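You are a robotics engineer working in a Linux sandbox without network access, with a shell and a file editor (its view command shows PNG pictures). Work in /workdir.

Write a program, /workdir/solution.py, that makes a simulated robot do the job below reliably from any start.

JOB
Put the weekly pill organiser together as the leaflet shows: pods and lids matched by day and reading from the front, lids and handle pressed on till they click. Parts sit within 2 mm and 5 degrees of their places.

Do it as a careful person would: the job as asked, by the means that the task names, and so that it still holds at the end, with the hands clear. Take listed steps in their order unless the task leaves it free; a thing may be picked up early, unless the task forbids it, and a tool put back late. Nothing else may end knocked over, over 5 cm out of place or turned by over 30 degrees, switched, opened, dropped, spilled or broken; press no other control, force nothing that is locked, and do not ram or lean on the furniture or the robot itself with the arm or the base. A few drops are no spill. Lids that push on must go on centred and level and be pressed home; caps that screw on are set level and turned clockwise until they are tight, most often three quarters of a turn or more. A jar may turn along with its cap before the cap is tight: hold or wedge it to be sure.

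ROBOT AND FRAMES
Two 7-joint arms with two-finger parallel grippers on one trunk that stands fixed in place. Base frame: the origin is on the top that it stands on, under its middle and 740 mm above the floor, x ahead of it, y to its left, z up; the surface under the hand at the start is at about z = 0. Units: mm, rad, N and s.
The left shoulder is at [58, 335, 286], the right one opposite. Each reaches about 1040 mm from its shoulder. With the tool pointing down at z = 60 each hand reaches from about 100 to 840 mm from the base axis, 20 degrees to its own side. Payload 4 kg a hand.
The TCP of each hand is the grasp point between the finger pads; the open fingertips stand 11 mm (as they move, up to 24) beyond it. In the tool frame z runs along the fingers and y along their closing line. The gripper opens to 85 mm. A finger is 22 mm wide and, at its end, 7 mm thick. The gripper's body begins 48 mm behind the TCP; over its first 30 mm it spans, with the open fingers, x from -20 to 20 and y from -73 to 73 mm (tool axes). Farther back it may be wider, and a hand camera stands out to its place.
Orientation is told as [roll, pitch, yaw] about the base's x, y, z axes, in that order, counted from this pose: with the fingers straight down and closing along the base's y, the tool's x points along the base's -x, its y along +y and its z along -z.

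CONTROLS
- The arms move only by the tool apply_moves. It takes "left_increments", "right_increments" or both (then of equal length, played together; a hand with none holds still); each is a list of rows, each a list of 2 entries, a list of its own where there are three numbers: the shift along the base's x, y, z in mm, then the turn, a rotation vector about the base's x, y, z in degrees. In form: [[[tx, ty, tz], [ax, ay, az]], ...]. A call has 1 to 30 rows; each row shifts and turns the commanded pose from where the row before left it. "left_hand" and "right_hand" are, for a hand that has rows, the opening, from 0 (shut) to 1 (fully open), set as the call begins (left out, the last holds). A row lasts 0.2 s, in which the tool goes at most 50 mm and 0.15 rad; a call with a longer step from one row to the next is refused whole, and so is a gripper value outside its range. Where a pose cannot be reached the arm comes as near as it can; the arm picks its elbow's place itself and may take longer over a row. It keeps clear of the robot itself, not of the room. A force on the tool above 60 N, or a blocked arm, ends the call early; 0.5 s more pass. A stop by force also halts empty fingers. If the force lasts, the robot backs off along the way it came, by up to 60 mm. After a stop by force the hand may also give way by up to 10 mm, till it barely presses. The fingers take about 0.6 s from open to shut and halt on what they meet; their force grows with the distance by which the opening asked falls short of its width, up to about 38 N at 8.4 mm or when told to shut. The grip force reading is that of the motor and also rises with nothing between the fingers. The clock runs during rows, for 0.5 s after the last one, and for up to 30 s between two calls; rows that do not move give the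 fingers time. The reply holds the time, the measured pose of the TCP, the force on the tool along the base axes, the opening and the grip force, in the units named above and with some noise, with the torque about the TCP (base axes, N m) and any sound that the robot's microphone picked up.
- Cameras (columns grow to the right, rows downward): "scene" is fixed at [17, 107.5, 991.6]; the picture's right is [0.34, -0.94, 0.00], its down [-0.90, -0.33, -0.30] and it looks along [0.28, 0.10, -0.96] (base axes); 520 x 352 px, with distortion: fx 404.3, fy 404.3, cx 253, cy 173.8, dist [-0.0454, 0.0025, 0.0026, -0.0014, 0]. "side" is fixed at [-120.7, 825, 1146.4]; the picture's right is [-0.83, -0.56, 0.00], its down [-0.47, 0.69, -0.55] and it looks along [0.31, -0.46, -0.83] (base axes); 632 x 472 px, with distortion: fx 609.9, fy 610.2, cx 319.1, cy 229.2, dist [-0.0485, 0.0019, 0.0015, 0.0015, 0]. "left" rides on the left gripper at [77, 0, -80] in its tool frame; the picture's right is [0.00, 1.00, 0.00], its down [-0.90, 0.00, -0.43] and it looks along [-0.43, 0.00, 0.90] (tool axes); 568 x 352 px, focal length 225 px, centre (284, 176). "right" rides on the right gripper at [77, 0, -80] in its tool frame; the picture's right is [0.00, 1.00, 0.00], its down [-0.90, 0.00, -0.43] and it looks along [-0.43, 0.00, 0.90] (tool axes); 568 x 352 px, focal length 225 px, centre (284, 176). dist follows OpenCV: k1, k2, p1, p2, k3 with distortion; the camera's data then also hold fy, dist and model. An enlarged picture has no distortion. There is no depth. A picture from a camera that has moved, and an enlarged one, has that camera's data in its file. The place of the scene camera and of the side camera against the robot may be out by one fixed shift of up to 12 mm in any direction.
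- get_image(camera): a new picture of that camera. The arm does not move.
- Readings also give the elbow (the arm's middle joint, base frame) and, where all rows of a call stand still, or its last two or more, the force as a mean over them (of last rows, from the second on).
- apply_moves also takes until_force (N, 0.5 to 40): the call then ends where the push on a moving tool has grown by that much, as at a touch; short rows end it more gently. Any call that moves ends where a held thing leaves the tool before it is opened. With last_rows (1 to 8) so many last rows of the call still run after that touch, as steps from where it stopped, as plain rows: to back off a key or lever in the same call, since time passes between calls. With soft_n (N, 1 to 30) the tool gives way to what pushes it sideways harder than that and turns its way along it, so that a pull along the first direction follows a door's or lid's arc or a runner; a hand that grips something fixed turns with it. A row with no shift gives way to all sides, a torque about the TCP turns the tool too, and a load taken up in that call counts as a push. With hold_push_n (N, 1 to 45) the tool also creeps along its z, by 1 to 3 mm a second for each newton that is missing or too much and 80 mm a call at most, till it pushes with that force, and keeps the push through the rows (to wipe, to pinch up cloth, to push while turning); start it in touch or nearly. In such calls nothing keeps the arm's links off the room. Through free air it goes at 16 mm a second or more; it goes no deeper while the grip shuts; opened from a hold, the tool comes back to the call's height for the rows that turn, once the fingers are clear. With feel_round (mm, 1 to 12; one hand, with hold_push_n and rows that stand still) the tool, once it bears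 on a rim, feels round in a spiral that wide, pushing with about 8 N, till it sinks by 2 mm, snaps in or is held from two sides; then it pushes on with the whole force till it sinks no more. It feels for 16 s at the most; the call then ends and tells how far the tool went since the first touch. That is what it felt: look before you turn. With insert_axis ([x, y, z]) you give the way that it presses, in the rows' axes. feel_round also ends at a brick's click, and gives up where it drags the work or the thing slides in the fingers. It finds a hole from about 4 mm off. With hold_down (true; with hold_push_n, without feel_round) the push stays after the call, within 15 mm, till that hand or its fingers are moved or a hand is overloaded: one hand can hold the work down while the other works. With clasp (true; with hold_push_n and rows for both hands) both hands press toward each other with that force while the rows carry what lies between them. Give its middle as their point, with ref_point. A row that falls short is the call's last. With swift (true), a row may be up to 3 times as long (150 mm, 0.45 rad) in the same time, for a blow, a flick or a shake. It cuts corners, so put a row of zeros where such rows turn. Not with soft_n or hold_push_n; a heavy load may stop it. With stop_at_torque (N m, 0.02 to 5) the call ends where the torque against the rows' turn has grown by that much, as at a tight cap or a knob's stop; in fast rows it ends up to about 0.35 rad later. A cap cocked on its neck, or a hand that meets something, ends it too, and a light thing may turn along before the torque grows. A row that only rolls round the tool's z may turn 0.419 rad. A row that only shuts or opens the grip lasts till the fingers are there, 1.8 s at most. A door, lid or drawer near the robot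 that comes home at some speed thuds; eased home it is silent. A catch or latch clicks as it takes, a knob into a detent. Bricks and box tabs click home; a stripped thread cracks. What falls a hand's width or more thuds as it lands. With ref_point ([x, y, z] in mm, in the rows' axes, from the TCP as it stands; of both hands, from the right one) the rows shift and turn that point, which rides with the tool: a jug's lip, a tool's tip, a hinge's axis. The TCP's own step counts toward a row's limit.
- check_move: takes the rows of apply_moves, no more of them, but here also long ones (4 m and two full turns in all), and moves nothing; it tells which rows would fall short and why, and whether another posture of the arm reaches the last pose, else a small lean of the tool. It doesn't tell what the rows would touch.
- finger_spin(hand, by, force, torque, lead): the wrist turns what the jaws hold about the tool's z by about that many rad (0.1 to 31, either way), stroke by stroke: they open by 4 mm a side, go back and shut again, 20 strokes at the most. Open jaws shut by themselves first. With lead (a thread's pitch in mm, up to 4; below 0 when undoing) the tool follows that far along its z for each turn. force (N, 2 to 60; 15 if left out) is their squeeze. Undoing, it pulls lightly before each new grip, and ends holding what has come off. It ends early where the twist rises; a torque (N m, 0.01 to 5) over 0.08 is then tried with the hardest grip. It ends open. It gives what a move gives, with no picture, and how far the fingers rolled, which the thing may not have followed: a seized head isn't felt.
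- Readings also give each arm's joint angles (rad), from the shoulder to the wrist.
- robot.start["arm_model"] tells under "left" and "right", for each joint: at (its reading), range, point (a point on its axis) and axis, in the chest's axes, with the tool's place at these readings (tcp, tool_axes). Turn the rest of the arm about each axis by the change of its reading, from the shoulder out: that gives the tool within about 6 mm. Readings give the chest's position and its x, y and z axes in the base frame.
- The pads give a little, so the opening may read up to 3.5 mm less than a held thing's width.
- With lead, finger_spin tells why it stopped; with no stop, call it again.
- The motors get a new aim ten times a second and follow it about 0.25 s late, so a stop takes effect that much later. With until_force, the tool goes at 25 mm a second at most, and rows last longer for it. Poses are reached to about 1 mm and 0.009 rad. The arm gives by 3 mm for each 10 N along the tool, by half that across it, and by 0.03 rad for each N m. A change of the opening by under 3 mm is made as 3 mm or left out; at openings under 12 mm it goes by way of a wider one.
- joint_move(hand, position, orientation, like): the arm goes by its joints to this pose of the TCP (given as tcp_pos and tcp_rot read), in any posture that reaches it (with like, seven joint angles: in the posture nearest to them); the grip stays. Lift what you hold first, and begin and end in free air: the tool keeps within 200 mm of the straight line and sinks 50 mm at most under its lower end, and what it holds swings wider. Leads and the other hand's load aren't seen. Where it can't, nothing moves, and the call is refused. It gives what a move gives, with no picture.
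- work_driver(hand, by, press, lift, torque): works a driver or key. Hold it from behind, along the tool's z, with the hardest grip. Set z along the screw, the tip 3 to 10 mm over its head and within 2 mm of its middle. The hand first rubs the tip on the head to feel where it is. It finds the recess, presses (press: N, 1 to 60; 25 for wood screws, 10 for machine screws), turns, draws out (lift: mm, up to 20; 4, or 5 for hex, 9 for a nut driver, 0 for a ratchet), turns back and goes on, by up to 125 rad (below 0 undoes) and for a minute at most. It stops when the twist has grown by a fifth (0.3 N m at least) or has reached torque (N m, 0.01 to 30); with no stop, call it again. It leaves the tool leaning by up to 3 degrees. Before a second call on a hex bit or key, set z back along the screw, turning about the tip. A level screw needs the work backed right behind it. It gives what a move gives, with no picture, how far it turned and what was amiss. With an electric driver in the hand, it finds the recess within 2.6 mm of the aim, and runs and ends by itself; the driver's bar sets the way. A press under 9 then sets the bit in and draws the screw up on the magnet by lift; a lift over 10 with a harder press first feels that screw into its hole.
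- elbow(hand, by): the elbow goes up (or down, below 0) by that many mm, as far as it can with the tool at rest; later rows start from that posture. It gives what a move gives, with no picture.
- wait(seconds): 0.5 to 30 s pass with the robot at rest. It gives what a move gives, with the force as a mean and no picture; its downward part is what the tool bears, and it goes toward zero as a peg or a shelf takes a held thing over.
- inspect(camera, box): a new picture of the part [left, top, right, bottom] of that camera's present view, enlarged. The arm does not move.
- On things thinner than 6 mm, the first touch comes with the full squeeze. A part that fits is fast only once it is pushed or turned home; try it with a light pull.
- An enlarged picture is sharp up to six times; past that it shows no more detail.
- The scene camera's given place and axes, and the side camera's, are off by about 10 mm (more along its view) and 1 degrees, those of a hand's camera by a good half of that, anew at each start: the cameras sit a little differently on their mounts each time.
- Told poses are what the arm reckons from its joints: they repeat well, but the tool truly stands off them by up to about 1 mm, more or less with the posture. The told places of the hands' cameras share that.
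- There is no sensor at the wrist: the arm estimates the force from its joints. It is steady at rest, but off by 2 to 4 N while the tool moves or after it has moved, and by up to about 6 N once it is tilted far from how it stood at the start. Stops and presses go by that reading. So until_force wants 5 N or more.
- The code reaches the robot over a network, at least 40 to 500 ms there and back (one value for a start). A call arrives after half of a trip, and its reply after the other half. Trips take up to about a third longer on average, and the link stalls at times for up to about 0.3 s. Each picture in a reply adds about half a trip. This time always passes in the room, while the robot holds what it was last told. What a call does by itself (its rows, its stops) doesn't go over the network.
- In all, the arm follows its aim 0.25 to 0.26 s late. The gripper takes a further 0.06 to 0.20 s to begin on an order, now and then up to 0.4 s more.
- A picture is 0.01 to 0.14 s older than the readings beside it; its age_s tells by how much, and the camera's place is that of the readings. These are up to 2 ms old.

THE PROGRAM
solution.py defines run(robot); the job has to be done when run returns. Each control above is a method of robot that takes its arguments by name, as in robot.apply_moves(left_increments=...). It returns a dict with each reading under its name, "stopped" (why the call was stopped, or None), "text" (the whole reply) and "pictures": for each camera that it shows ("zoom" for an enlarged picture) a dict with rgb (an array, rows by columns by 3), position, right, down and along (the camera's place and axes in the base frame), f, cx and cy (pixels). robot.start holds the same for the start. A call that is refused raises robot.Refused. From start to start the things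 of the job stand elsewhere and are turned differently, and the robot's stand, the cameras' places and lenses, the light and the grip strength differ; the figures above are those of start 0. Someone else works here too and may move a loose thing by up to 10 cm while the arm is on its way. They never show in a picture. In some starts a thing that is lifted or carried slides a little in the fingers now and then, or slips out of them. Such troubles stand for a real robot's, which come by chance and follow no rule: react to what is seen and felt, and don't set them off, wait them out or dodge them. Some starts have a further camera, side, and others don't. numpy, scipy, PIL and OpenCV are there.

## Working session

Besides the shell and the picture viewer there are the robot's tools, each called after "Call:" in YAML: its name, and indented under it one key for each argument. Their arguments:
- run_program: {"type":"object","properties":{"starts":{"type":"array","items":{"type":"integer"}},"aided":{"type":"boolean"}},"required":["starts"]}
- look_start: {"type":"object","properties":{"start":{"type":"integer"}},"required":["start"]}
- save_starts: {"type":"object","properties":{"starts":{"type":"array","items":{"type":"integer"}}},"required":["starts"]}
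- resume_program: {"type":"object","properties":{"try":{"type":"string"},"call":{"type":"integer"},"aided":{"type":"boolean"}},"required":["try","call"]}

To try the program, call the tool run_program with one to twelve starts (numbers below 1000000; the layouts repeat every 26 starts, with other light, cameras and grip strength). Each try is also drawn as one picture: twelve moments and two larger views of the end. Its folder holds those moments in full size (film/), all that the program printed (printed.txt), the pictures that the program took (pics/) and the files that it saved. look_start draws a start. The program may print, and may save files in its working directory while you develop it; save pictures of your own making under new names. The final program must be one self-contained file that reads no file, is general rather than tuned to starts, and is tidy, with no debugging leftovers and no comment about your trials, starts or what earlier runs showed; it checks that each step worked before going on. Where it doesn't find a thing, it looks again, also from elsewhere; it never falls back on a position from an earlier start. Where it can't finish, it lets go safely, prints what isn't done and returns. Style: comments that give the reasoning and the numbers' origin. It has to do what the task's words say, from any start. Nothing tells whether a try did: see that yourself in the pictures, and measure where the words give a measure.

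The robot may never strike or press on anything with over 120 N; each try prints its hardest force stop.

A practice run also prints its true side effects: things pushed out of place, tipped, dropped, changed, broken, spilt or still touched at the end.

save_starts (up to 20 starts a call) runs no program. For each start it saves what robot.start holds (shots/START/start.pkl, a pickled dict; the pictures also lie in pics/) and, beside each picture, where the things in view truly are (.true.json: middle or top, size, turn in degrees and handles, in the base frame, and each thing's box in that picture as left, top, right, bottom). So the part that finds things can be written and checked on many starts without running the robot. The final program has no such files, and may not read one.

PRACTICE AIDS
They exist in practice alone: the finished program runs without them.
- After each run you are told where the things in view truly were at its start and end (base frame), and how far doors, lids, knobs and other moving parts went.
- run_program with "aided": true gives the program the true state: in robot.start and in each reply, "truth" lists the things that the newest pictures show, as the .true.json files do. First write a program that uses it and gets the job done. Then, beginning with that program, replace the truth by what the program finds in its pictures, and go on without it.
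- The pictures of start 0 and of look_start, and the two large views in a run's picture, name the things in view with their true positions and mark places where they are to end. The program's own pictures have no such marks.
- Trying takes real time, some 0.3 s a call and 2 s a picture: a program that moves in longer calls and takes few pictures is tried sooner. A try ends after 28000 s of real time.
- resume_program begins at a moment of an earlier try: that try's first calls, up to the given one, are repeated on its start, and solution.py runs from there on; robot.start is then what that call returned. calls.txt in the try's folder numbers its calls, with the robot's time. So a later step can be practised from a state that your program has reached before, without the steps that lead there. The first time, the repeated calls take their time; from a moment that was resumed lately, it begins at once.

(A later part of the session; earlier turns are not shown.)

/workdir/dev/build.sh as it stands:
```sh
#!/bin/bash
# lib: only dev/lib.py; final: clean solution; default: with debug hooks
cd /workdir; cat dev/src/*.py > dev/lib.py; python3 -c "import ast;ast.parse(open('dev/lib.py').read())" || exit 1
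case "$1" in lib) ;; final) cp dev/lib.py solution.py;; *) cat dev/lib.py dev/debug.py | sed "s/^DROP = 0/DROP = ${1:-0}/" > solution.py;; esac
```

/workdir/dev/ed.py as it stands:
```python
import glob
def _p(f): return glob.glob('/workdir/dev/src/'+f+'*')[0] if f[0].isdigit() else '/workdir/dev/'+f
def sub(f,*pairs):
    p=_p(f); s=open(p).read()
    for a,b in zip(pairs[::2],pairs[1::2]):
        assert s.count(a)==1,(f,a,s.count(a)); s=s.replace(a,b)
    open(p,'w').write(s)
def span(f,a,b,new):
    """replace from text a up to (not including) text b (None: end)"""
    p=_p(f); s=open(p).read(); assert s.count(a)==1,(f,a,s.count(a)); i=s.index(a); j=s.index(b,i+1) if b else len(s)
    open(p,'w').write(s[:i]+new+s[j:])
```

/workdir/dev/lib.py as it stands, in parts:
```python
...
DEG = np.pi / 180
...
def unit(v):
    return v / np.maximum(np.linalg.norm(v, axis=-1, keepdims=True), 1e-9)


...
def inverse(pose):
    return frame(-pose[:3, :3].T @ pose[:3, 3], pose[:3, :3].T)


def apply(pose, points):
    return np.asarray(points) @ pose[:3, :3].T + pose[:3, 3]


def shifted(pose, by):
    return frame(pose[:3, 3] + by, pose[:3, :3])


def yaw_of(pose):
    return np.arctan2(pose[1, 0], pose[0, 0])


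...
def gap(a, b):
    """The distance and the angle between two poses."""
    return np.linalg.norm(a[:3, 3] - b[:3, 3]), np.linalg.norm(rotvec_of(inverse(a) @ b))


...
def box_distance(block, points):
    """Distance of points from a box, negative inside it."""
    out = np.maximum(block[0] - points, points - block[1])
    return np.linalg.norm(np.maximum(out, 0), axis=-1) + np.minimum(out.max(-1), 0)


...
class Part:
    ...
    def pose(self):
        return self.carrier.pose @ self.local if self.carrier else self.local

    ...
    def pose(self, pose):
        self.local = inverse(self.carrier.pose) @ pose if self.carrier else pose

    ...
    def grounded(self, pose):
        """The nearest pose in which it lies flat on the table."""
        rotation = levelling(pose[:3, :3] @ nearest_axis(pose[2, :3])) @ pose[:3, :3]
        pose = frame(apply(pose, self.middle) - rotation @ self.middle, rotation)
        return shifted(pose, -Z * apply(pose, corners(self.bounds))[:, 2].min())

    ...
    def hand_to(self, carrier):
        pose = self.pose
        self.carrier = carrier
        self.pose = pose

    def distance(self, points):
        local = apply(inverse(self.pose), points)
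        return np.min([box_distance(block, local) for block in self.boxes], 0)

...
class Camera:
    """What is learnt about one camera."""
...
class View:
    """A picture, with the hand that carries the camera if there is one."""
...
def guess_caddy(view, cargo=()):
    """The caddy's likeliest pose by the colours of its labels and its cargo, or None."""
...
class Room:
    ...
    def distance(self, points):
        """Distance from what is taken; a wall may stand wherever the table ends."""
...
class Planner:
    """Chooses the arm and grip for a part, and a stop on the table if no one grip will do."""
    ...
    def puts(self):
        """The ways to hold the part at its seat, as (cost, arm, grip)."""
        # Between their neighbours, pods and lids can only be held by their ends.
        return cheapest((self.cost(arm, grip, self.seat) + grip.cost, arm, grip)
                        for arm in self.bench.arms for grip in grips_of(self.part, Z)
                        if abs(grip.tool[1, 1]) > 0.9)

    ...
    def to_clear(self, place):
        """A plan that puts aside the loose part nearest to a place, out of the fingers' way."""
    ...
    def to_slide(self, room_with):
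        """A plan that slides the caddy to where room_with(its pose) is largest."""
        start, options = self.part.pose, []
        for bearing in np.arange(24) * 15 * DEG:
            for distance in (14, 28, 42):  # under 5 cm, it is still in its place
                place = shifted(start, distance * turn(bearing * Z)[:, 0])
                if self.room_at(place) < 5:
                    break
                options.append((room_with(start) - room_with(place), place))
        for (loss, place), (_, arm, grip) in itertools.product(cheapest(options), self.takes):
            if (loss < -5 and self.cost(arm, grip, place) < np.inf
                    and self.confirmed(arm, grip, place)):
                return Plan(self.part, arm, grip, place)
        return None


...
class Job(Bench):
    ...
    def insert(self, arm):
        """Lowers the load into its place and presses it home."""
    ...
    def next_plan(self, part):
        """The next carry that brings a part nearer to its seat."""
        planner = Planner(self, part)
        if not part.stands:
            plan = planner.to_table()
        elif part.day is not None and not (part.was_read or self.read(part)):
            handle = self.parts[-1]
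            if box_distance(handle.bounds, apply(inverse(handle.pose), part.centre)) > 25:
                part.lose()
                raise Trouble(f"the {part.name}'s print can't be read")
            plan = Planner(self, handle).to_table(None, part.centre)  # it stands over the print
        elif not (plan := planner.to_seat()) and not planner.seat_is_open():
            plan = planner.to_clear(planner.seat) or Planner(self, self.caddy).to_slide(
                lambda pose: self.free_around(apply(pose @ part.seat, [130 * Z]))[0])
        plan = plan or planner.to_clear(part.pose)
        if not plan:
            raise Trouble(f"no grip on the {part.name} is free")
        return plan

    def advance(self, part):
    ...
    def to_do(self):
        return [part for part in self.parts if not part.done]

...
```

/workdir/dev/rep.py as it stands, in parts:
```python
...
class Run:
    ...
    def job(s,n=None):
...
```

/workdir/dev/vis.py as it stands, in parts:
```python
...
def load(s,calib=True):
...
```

View /workdir/runs/021_start87/film.png

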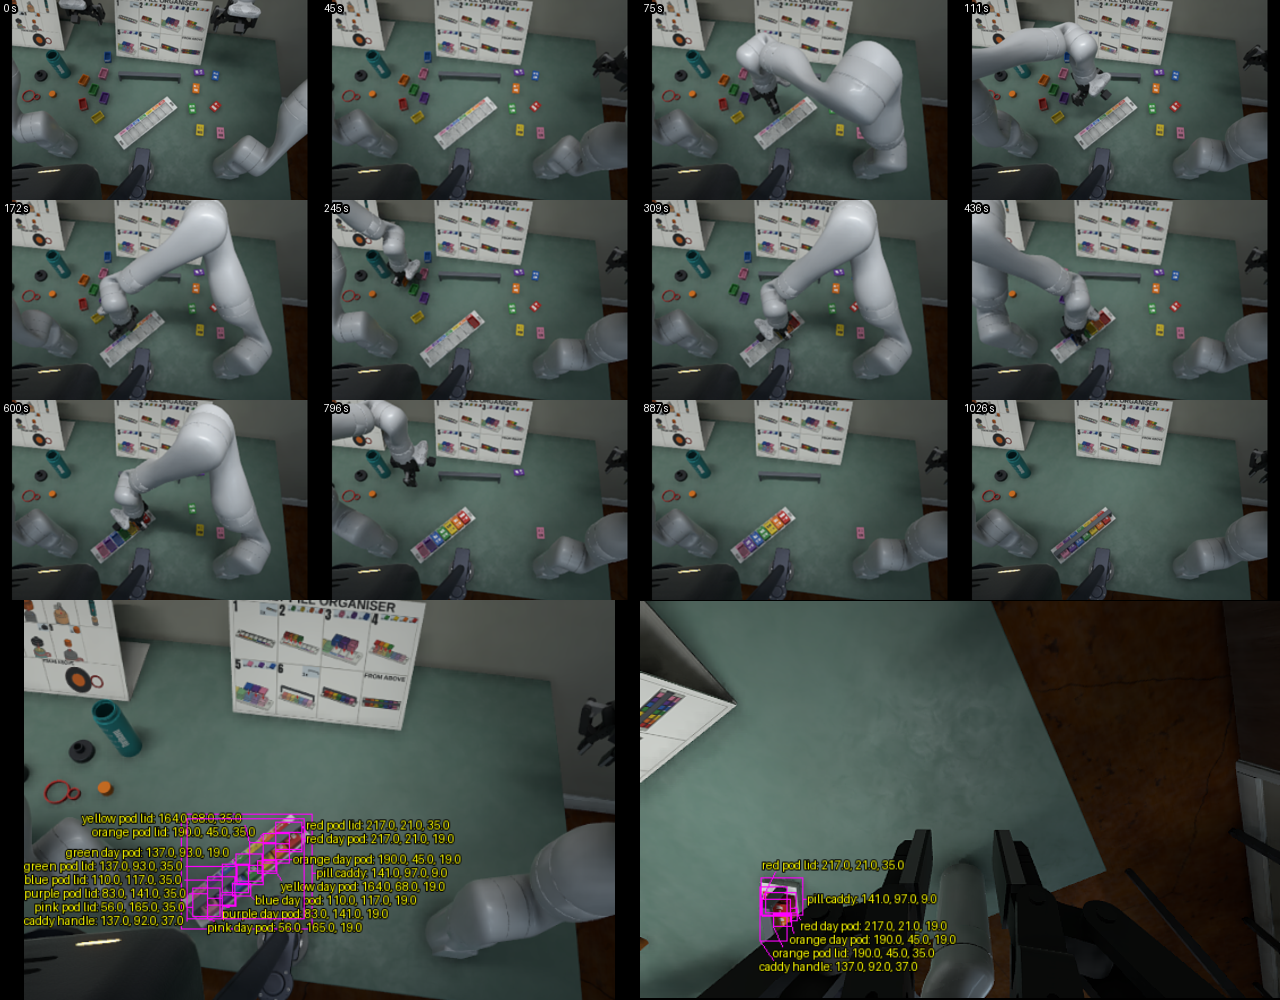

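```bash
cd /workdir/runs/021_start87; ls; head -5 calls.txt | cut -c1-300; grep -n -E "hand.{0,4}0\.9[0-9]" calls.txt | cut -c1-200 | head
```

```text
calls.txt
film
film.png
pics
printed.txt
solution.py
1 1.5 s check_move
2 8.3 s apply_moves
3 11.0 s joint_move
4 11.3 s check_move
5 18.1 s apply_moves
```

```bash
cd /workdir/dev; ./build.sh; grep -n "^DROP" ../solution.py
```

```text
2184:DROP = 0
```

Call:
run_program:
  starts: [87]
  aided: true

```text
start 87: the program ran to its end; ended at 1040 s after 609 calls; force stops 0; side effects: none; picture: runs/022_start87/film.png
truly, at the start (base frame, mm): pill caddy middle [206.0, 10.0, 9.0], turned 137.0 degrees; red day pod middle [251.0, 304.0, 14.0], turned -66.0 degrees; orange day pod middle [370.0, 331.0, 14.0], turned -105.0 degrees; yellow day pod middle [198.0, 224.0, 14.0], turned 46.0 degrees; green day pod middle [328.0, 274.0, 14.0], turned -99.0 degrees; blue day pod middle [513.0, 248.0, 14.0], turned -79.0 degrees; purple day pod middle [293.0, 216.0, 14.0], turned -96.0 degrees; pink day pod middle [416.0, 247.0, 14.0], turned -98.0 degrees; red pod lid middle [319.0, -286.0, 7.0], turned -129.0 degrees; orange pod lid middle [399.0, -194.0, 7.0], turned -91.0 degrees; yellow pod lid middle [200.0, -222.0, 7.0], turned -90.0 degrees; green pod lid middle [296.0, -183.0, 7.0], turned -78.0 degrees; blue pod lid middle [479.0, -283.0, 7.0], turned -97.0 degrees; purple pod lid middle [487.0, -204.0, 7.0], turned -168.0 degrees; pink pod lid middle [198.0, -311.0, 7.0], turned -86.0 degrees; caddy handle middle [416.0, 26.0, 32.0], turned -85.0 degrees
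truly, at the end (base frame, mm): pill caddy middle [205.0, 5.0, 9.0], turned 137.0 degrees; red day pod middle [280.0, -72.0, 19.0], turned 137.0 degrees; orange day pod middle [254.0, -48.0, 19.0], turned 136.0 degrees; yellow day pod middle [228.0, -24.0, 19.0], turned 137.0 degrees; green day pod middle [201.0, 1.0, 19.0], turned 137.0 degrees; blue day pod middle [175.0, 26.0, 19.0], turned 137.0 degrees; purple day pod middle [149.0, 50.0, 19.0], turned 137.0 degrees; pink day pod middle [122.0, 75.0, 19.0], turned 137.0 degrees; red pod lid middle [280.0, -72.0, 35.0], turned 138.0 degrees; orange pod lid middle [254.0, -48.0, 35.0], turned 136.0 degrees; yellow pod lid middle [228.0, -24.0, 35.0], turned 137.0 degrees; green pod lid middle [201.0, 1.0, 35.0], turned 137.0 degrees; blue pod lid middle [175.0, 26.0, 35.0], turned 137.0 degrees; purple pod lid middle [149.0, 50.0, 35.0], turned 137.0 degrees; pink pod lid middle [122.0, 75.0, 35.0], turned 137.0 degrees; caddy handle middle [201.0, 1.0, 37.0], turned -43.0 degrees
```

```bash
cd /workdir/dev; ./build.sh final; ls ../runs/021_start87/pics | head -8; ls ../runs/021_start87/pics | wc -l; cat ../runs/021_start87/pics/$(ls ../runs/021_start87/pics | grep json | sed -n 8p) | tr -d ' \n' | cut -c1-600
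```

```text
000_left.json
000_left.png
000_right.json
000_right.png
000_scene.json
000_scene.png
000_side.json
000_side.png
222
{"position":[306.2,97.6,408.6],"right":[-0.6875,-0.7262,0.0019],"down":[-0.655,0.6212,0.4303],"along":[-0.3137,0.2945,-0.9027],"f":224.9,"cx":284.0,"cy":176.0,"age_s":0.038}
```

```bash
cd /workdir/dev; cat > cadtrack.py <<'E'
import sys,json,glob; sys.path.insert(0,'/workdir/dev')
from lib import *
d=sys.argv[1]; lim=int(sys.argv[2])
for f in sorted(glob.glob(f'/workdir/runs/{d}/pics/*.png'))[:lim]:
    if 'zoom' in f or 'side' in f or 'scene' in f: continue
    p=json.load(open(f[:-4]+'.json')); p['rgb']=cv2.imread(f)[:,:,::-1].copy()
    v=View(p,Camera()); g=guess_caddy(v)
    print(f.split('/')[-1],np.round(p['position']).tolist(),None if g is None else (g[:2,3].round().tolist(),round(yaw_of(g)/DEG)))
E
python3 cadtrack.py 021_start87 50; awk '$2<200' ../runs/021_start87/calls.txt | grep -v check_move | awk '{printf "%s:%s ",$2,substr($4,1,3)}'
```

```text
000_left.png [442.0, 282.0, 332.0] None
000_right.png [403.0, -256.0, 410.0] None
009_left.png [361.0, 543.0, 408.0] ([196.0, 13.0], 137)
013_left.png [626.0, 411.0, 409.0] ([200.0, 24.0], 132)
016_left.png [619.0, 68.0, 409.0] ([205.0, 20.0], 137)
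020_left.png [306.0, 98.0, 409.0] ([203.0, 18.0], 136)
027_right.png [369.0, -486.0, 409.0] ([210.0, -0.0], 137)
031_right.png [626.0, -412.0, 408.0] None
035_right.png [619.0, -68.0, 409.0] None
038_right.png [306.0, -98.0, 409.0] ([210.0, 12.0], 137)
042_right.png [234.0, 56.0, 269.0] ([211.0, 12.0], 137)
047_right.png [199.0, 46.0, 220.0] ([205.0, 13.0], 137)
052_right.png [220.0, 3.0, 268.0] ([202.0, 6.0], 139)
064_left.png [238.0, 53.0, 269.0] ([201.0, 9.0], 136)
068_left.png [248.0, 16.0, 220.0] ([204.0, 18.0], 137)
071_left.png [212.0, 6.0, 269.0] ([209.0, 15.0], 136)
080_left.png [211.0, 7.0, 155.0] ([143.0, 54.0], 137)
084_left.png [246.0, 17.0, 154.0] ([130.0, 60.0], 137)
089_left.png [238.0, 53.0, 154.0] ([129.0, 55.0], 137)
098_right.png [224.0, 33.0, 152.0] ([132.0, 53.0], 138)
102_right.png [194.0, 151.0, 154.0] ([136.0, 56.0], 139)
106_right.png [126.0, 89.0, 154.0] ([128.0, 59.0], 138)
116_right.png [221.0, 373.0, 156.0] None
124_right.png [264.0, -74.0, 160.0] ([129.0, 55.0], 138)
134_right.png [293.0, 48.0, 250.0] ([137.0, 52.0], 137)
149_left.png [345.0, 240.0, 141.0] None
158_left.png [110.0, 66.0, 146.0] None
168_left.png [92.0, -66.0, 249.0] ([135.0, 50.0], 137)
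184_right.png [252.0, 277.0, 156.0] ([132.0, 55.0], 137)
191_right.png [96.0, 78.0, 161.0] None
202_right.png [222.0, 114.0, 249.0] ([133.0, 59.0], 138)
218_left.png [404.0, 261.0, 158.0] None
237_left.png [327.0, 192.0, 99.0] None
8.3:app 11.0:joi 18.1:app 19.8:app 20.1:get 24.1:app 24.4:get 27.7:app 28.0:get 31.5:app 31.8:get 39.1:app 41.7:joi 43.5:app 43.7:get 47.1:app 47.4:get 51.0:app 51.3:get 54.7:app 55.0:get 60.4:app 60.7:get 65.0:app 67.4:elb 67.7:get 75.2:app 77.2:app 77.6:get 78.1:get 84.7:app 87.0:elb 91.8:joi 98.8:app 101.8:elb 102.1:get 106.3:app 106.6:get 110.8:app 111.0:get 111.5:get 126.9:app 127.2:ins 127.7:ins 130.3:app 130.7:get 135.0:app 135.3:get 139.8:app 142.4:elb 142.8:get 154.5:app 157.9:elb 162.5:joi 167.6:app 167.9:get 172.1:app 172.4:get 176.8:app 179.3:elb 179.6:get 184.9:app 185.2:ins 187.7:app 190.3:app 190.6:get 192.3:app 194.4:app 196.3:app 197.7:app 
```

```bash
cd /workdir/dev; grep -l "^caddy " ../runs/0{16,17,19,20}*/printed.txt; for f in $(grep -l "^caddy " ../runs/0{16,17,19,20}*/printed.txt); do echo $f; grep -B1 -A6 "^caddy " $f | cut -c1-150; done
```

```text
../runs/016_start32/printed.txt
../runs/016_start41/printed.txt
../runs/017_start58/printed.txt
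../runs/017_start67/printed.txt
../runs/020_start58/printed.txt
../runs/016_start32/printed.txt
THU lid right 32.0 0 [255.  90.] 648.2
caddy right 72.0 0 [185.15216806 149.03298385] 673.5
MON lid right 50.0 0 False 689.9
   touch MON lid 0.97 0 [ 0.07 -0.15]
   pressed MON lid -0.83 1 [0.57 0.95]
TUE lid right 50.0 0 False 719.4
   track 501 TUE lid SLID True 0.81 [ 0.89  1.21 -0.49] [0.   0.78 0.29]
   touch TUE lid 0.91 0 [0.18 0.32]
../runs/016_start41/printed.txt
   pressed TUE pod 0.02 0 [ 0.43 -0.29]
caddy left 72.0 6 [ 219.39964393 -299.2083196 ] 498.5
WED pod left 50.0 0 False 524.4
   touch WED pod 10.22 0 [ 0.11 -0.35]
   pressed WED pod 10.02 0 [ 0.11 -0.35]
   felt WED pod -0.18 0 [-0.19  1.45]
THU pod left 50.0 0 False 569.8
   touch THU pod -0.01 0 [-0.14 -0.17]
../runs/017_start58/printed.txt
THU lid left 32.0 0 [255.  90.] 775.9
caddy right 72.0 0 [183.78064526 146.15297779] 813.2
MON lid right 50.0 0 False 830.2
   track 603 MON lid SLID True 0 [-0.51 -0.21 -5.44] [-0.    1.23  0.02]
   touch MON lid -0.02 0 [-0.42  0.08]
   pressed MON lid -1.72 1 [-0.22  0.28]
TUE lid right 50.0 0 False 859.8
   touch TUE lid 4.96 0 [-0.08  0.85]
../runs/017_start67/printed.txt
   touch TUE pod 0.26 0 [-0.46 -0.76]
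caddy left 72.0 6 [ 218.21588951 -297.61666133] 281.6
WED pod left 50.0 0 False 307.2
   touch WED pod -0.33 0 [0.24 0.1 ]
THU pod left 50.0 0 False 342.9
   touch THU pod -0.38 0 [ 0.29 -0.05]
FRI pod left 50.0 0 False 373.1
   track 253 FRI pod SLID True 0 [-1.26 -0.08 -0.15] [ 0.    0.09 -0.28]
../runs/020_start58/printed.txt
   fallen 529 THU lid 1.03 [255. 104.   6.] up [0. 0. 1.] [([254.0, 105.0, 7.0], 0)]
caddy right 72.0 6 [185.56895328  87.16248621] 780.2
MON lid right 50.0 0 False 811.4
   touch MON lid 0.75 0 [0.08 0.75]
   pressed MON lid -0.95 1 [-0.12  0.45]
TUE lid right 50.0 0 False 839.8
TUE lid: DROPPED for practice
   fallen 601 TUE lid 1.0 [179.  -7.  47.] up [-0.    0.01  1.  ] [([179.0, -6.0, 48.0], 0)]
```

```bash
cd /workdir/dev; cat > /tmp/b.py <<'E'
import sys; sys.path.insert(0,'/workdir/dev')
from rep import *
for name,goal in (('016_start41',(219.4,-299.2)),('016_start32',(185.2,149.0)),('017_start67',(218.2,-297.6)),('017_start58',(183.8,146.2))):
    r=Run(name); j=r.job(); j.engage=lambda a:None
    first=[e for e in r.ev if e['kind']=='caddy'][0]['after']
    way=unit(np.r_[np.array(goal)-first[:2,3],0])
    for p in j.parts: p.in_doubt=True
    print(name,first[:2,3].round(),way.round(2))
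    for d in (0,14,21,28,35,42):
        j.caddy.pose=shifted(first,d*way)
        print('  ',d,[round(Planner(j,p).puts[0][0]) if Planner(j,p).puts else None for p in j.parts])
E
python3 /tmp/b.py
```

```text
016_start41 [ 175. -300.] [1.   0.02 0.  ]
   0 [39, 49, None, 27, 3, 3, 3, 35, 45, None, 27, 0, 0, 0, 24]
   14 [38, 49, 50, 15, 3, 3, 3, 35, 45, 45, 12, 0, 0, 0, 7]
   21 [16, 26, 14, 3, 3, 3, 3, 16, 26, 14, 0, 0, 0, 0, 0]
   28 [15, 15, 3, 3, 3, 3, 3, 12, 12, 0, 0, 0, 0, 0, 0]
   35 [15, 15, 3, 3, 3, 3, 3, 12, 12, 0, 0, 0, 0, 0, 0]
   42 [15, 15, 3, 3, 3, 3, 3, 12, 12, 0, 0, 0, 0, 0, 0]
016_start32 [153. 118.] [0.72 0.69 0.  ]
   0 [59, 15, 3, 3, 3, 3, 3, 48, 12, 0, 0, 0, 0, 0, 0]
   14 [38, 3, 3, 3, 3, 3, 3, 38, 2, 0, 0, 0, 0, 0, 0]
   21 [8, 3, 3, 3, 3, 3, 3, 8, 0, 0, 0, 0, 0, 0, 0]
   28 [3, 3, 3, 3, 3, 3, 3, 0, 0, 0, 0, 0, 0, 0, 0]
   35 [3, 3, 3, 3, 3, 3, 3, 0, 0, 0, 0, 0, 0, 0, 0]
   42 [3, 3, 3, 3, 3, 3, 3, 0, 0, 0, 0, 0, 0, 0, 0]
017_start67 [ 176. -299.] [1.   0.04 0.  ]
   0 [39, 49, None, 27, 3, 3, 3, 35, 45, None, 24, 0, 0, 0, 24]
   14 [38, 49, 44, 10, 3, 3, 3, 35, 45, 45, 10, 0, 0, 0, 1]
   21 [15, 21, 8, 3, 3, 3, 3, 12, 21, 8, 0, 0, 0, 0, 0]
   28 [15, 15, 3, 3, 3, 3, 3, 12, 12, 0, 0, 0, 0, 0, 0]
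   35 [15, 15, 3, 3, 3, 3, 3, 12, 12, 0, 0, 0, 0, 0, 0]
   42 [15, 15, 3, 3, 3, 3, 3, 12, 12, 0, 0, 0, 0, 0, 0]
017_start58 [155. 117.] [0.7  0.71 0.  ]
   0 [59, 15, 3, 3, 3, 3, 3, 50, 12, 0, 0, 0, 0, 0, 0]
   14 [38, 3, 3, 3, 3, 3, 3, 36, 1, 0, 0, 0, 0, 0, 0]
   21 [3, 3, 3, 3, 3, 3, 3, 3, 0, 0, 0, 0, 0, 0, 0]
   28 [3, 3, 3, 3, 3, 3, 3, 0, 0, 0, 0, 0, 0, 0, 0]
   35 [3, 3, 3, 3, 3, 3, 3, 0, 0, 0, 0, 0, 0, 0, 0]
   42 [3, 3, 3, 3, 3, 3, 3, 0, 0, 0, 0, 0, 0, 0, 0]
```

```bash
cd /workdir/dev; cat > /tmp/e.py <<'E'
from ed import *
sub('65','''            for distance in (14, 28, 42):  # under 5 cm, it is still in its place
''','''            for distance in (12, 24, 36):  # with its creep under presses, that stays under 5 cm
''')
sub('70','''        planner = Planner(self, part)
        if not part.stands:''','''        planner, slide = Planner(self, part), Planner(self, self.caddy).to_slide
        if not part.stands:''',
'''            plan = planner.to_clear(planner.seat) or Planner(self, self.caddy).to_slide(
                lambda pose''','''            plan = planner.to_clear(planner.seat) or slide(
                lambda pose''',
'''        plan = plan or planner.to_clear(part.pose)
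''','''        plan = plan or planner.to_clear(part.pose)
        if not plan and 0 < self.caddy.distance(part.centre * (1, 1, 0) + Z) < 40:  # wedged in
            plan = slide(
                lambda pose: box_distance(self.caddy.bounds, apply(inverse(pose), part.centre)))
''')
E
PYTHONPATH=. python3 /tmp/e.py; ./build.sh lib; tail -12 ../runs/020_start53/printed.txt | cut -c1-200
cat > /tmp/b.py <<'E'
import sys; sys.path.insert(0,'/workdir/dev')
from rep import *
r=Run('020_start53'); j=r.job(); j.engage=lambda a:None; j.active=j.arms[0]
for p in j.parts:
    if gap(j.caddy.pose@p.seat,p.pose)[0]<3: p.hand_to(j.caddy); p.done=True
p=j.to_do()[0]; print(p.name,p.centre,p.pose[:3,2],j.caddy.pose[:2,3],yaw_of(j.caddy.pose)/DEG)
x=j.next_plan(p); print(x.part.name,x.arm.name,x.spot[:3,3])
j.caddy.pose=x.spot; print([round(t[0]) for t in Planner(j,p).takes]); p.pose=p.grounded(p.pose); print([round(t[0]) for t in Planner(j,p).takes])
E
python3 /tmp/b.py
```

```text
MON pod [191.25 294.04  14.  ] [0. 0. 1.] [217.18 -53.77] 169.5669473606147Traceback (most recent call last):
  File "/tmp/b.py", line 7, in <module>
    x=j.next_plan(p); print(x.part.name,x.arm.name,x.spot[:3,3])
  File "/workdir/dev/lib.py", line 2043, in next_plan
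    elif part.day is not None and not (part.was_read or self.read(part)):
                                                        ~~~~~~~~~^^^^^^
  File "/workdir/dev/lib.py", line 1858, in read
    if not (arm := self.face_anew(points, 170, eyes, part, shows_print)):
                   ~~~~~~~~~~~~~~^^^^^^^^^^^^^^^^^^^^^^^^^^^^^^^^^^^^^^
  File "/workdir/dev/lib.py", line 1829, in face_anew
    if self.face(arm, points, height, good, part):
       ~~~~~~~~~^^^^^^^^^^^^^^^^^^^^^^^^^^^^^^^^^
  File "/workdir/dev/lib.py", line 1415, in face
    return self.go_to_first(arm, (
           ~~~~~~~~~~~~~~~~^^^^^^^
        view.fingers[0] for view in views
        ^^^^^^^^^^^^^^^^^^^^^^^^^^^^^^^^^
        if wanted(view) and view.frames(view.project(points), 15).all()
        ^^^^^^^^^^^^^^^^^^^^^^^^^^^^^^^^^^^^^^^^^^^^^^^^^^^^^^^^^^^^^^^
        and view.sees(points, self.things(but)).all()))
        ^^^^^^^^^^^^^^^^^^^^^^^^^^^^^^^^^^^^^^^^^^^^^^^
  File "/workdir/dev/lib.py", line 1371, in go_to_first
    return any(self.go_to(arm, pose) for pose in itertools.islice(clear, 30))
  File "/workdir/dev/lib.py", line 1371, in <genexpr>
    return any(self.go_to(arm, pose) for pose in itertools.islice(clear, 30))
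               ~~~~~~~~~~^^^^^^^^^^^
  File "/workdir/dev/lib.py", line 1359, in go_to
    arm.follow(*legs)
    ~~~~~~~~~~^^^^^^^
  File "/workdir/dev/lib.py", line 1203, in follow
    reply = self.play(rows or [STILL])
  File "/workdir/dev/lib.py", line 1176, in play
    reply = self.robot.apply_moves(**{self.name + "_increments": batch}, **options)
            ^^^^^^^^^^^^^^^^^^^^^^
AttributeError: 'Fake' object has no attribute 'apply_moves'
```

```bash
cd /workdir/dev; grep -v '^$' ../runs/020_start53/printed.txt | tail -14 | cut -c1-200
cat > /tmp/b.py <<'E'
import sys; sys.path.insert(0,'/workdir/dev')
from rep import *
r=Run('020_start53'); j=r.job(len(r.log)); j.engage=lambda a:None; j.active=j.arms[0]
for p in j.parts:
    if gap(j.caddy.pose@p.seat,p.pose)[0]<4: p.hand_to(j.caddy); p.done=True
p=j.to_do()[0]; p.pose=r.d['ff'][-1]['pose']; print(p.name,p.centre,p.pose[:3,2],j.caddy.pose[:2,3],yaw_of(j.caddy.pose)/DEG)
x=j.next_plan(p); print(x.part.name,x.arm.name,x.spot[:3,3])
j.caddy.pose=x.spot; print([round(t[0]) for t in Planner(j,p).takes]); p.pose=p.grounded(p.pose); print([round(t[0]) for t in Planner(j,p).takes])
E
python3 /tmp/b.py
```

```text
   fallen 897 FRI lid 1.0 [134. -37.  39.] up [0.01 0.01 1.  ] [([132.0, -38.0, 40.0], 0)]
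FRI lid right 50.0 0 [180.  60.] 1392.5
FRI lid right 50.0 0 False 1417.0
   touch FRI lid 1.05 0 [0.76 0.49]
   pressed FRI lid -0.85 1 [0.66 0.29]
SAT lid right 50.0 0 False 1444.7
SAT lid: DROPPED for practice
   fallen 990 SAT lid 0.89 [ 52. -41.  16.] up [-0.   -0.38 -0.93] [([50.0, -42.0, 16.0], 158)]
SAT lid: no grip on the SAT lid is free
SAT lid: no grip on the SAT lid is free
SAT lid: no grip on the SAT lid is free
SAT lid: no grip on the SAT lid is free
Stopped: no grip on the SAT lid is free. Not in place: SAT lid, SUN lid, handle
END {'check_move': 300, 'apply_moves': 472, 'joint_move': 26, 'get_image': 97, 'elbow': 15, 'inspect': 83} cpu 221
SAT lid [ 51.73 -40.6   15.71] [ 0.37 -0.06 -0.93] [220.71 -54.76] 170.09123918850085
caddy left [255.48 -45.44   0.02]
[]
[]
```

```bash
cd /workdir/dev; cp src_021/70_job.py src/70_job.py; diff -r src src_021; awk 'length>100' src/*.py; ./build.sh final; cp -r src src_023
```

```text
diff -r src/65_plan.py src_021/65_plan.py
210c210
<             for distance in (12, 24, 36):  # with its creep under presses, that stays under 5 cm
---
>             for distance in (14, 28, 42):  # under 5 cm, it is still in its place
```

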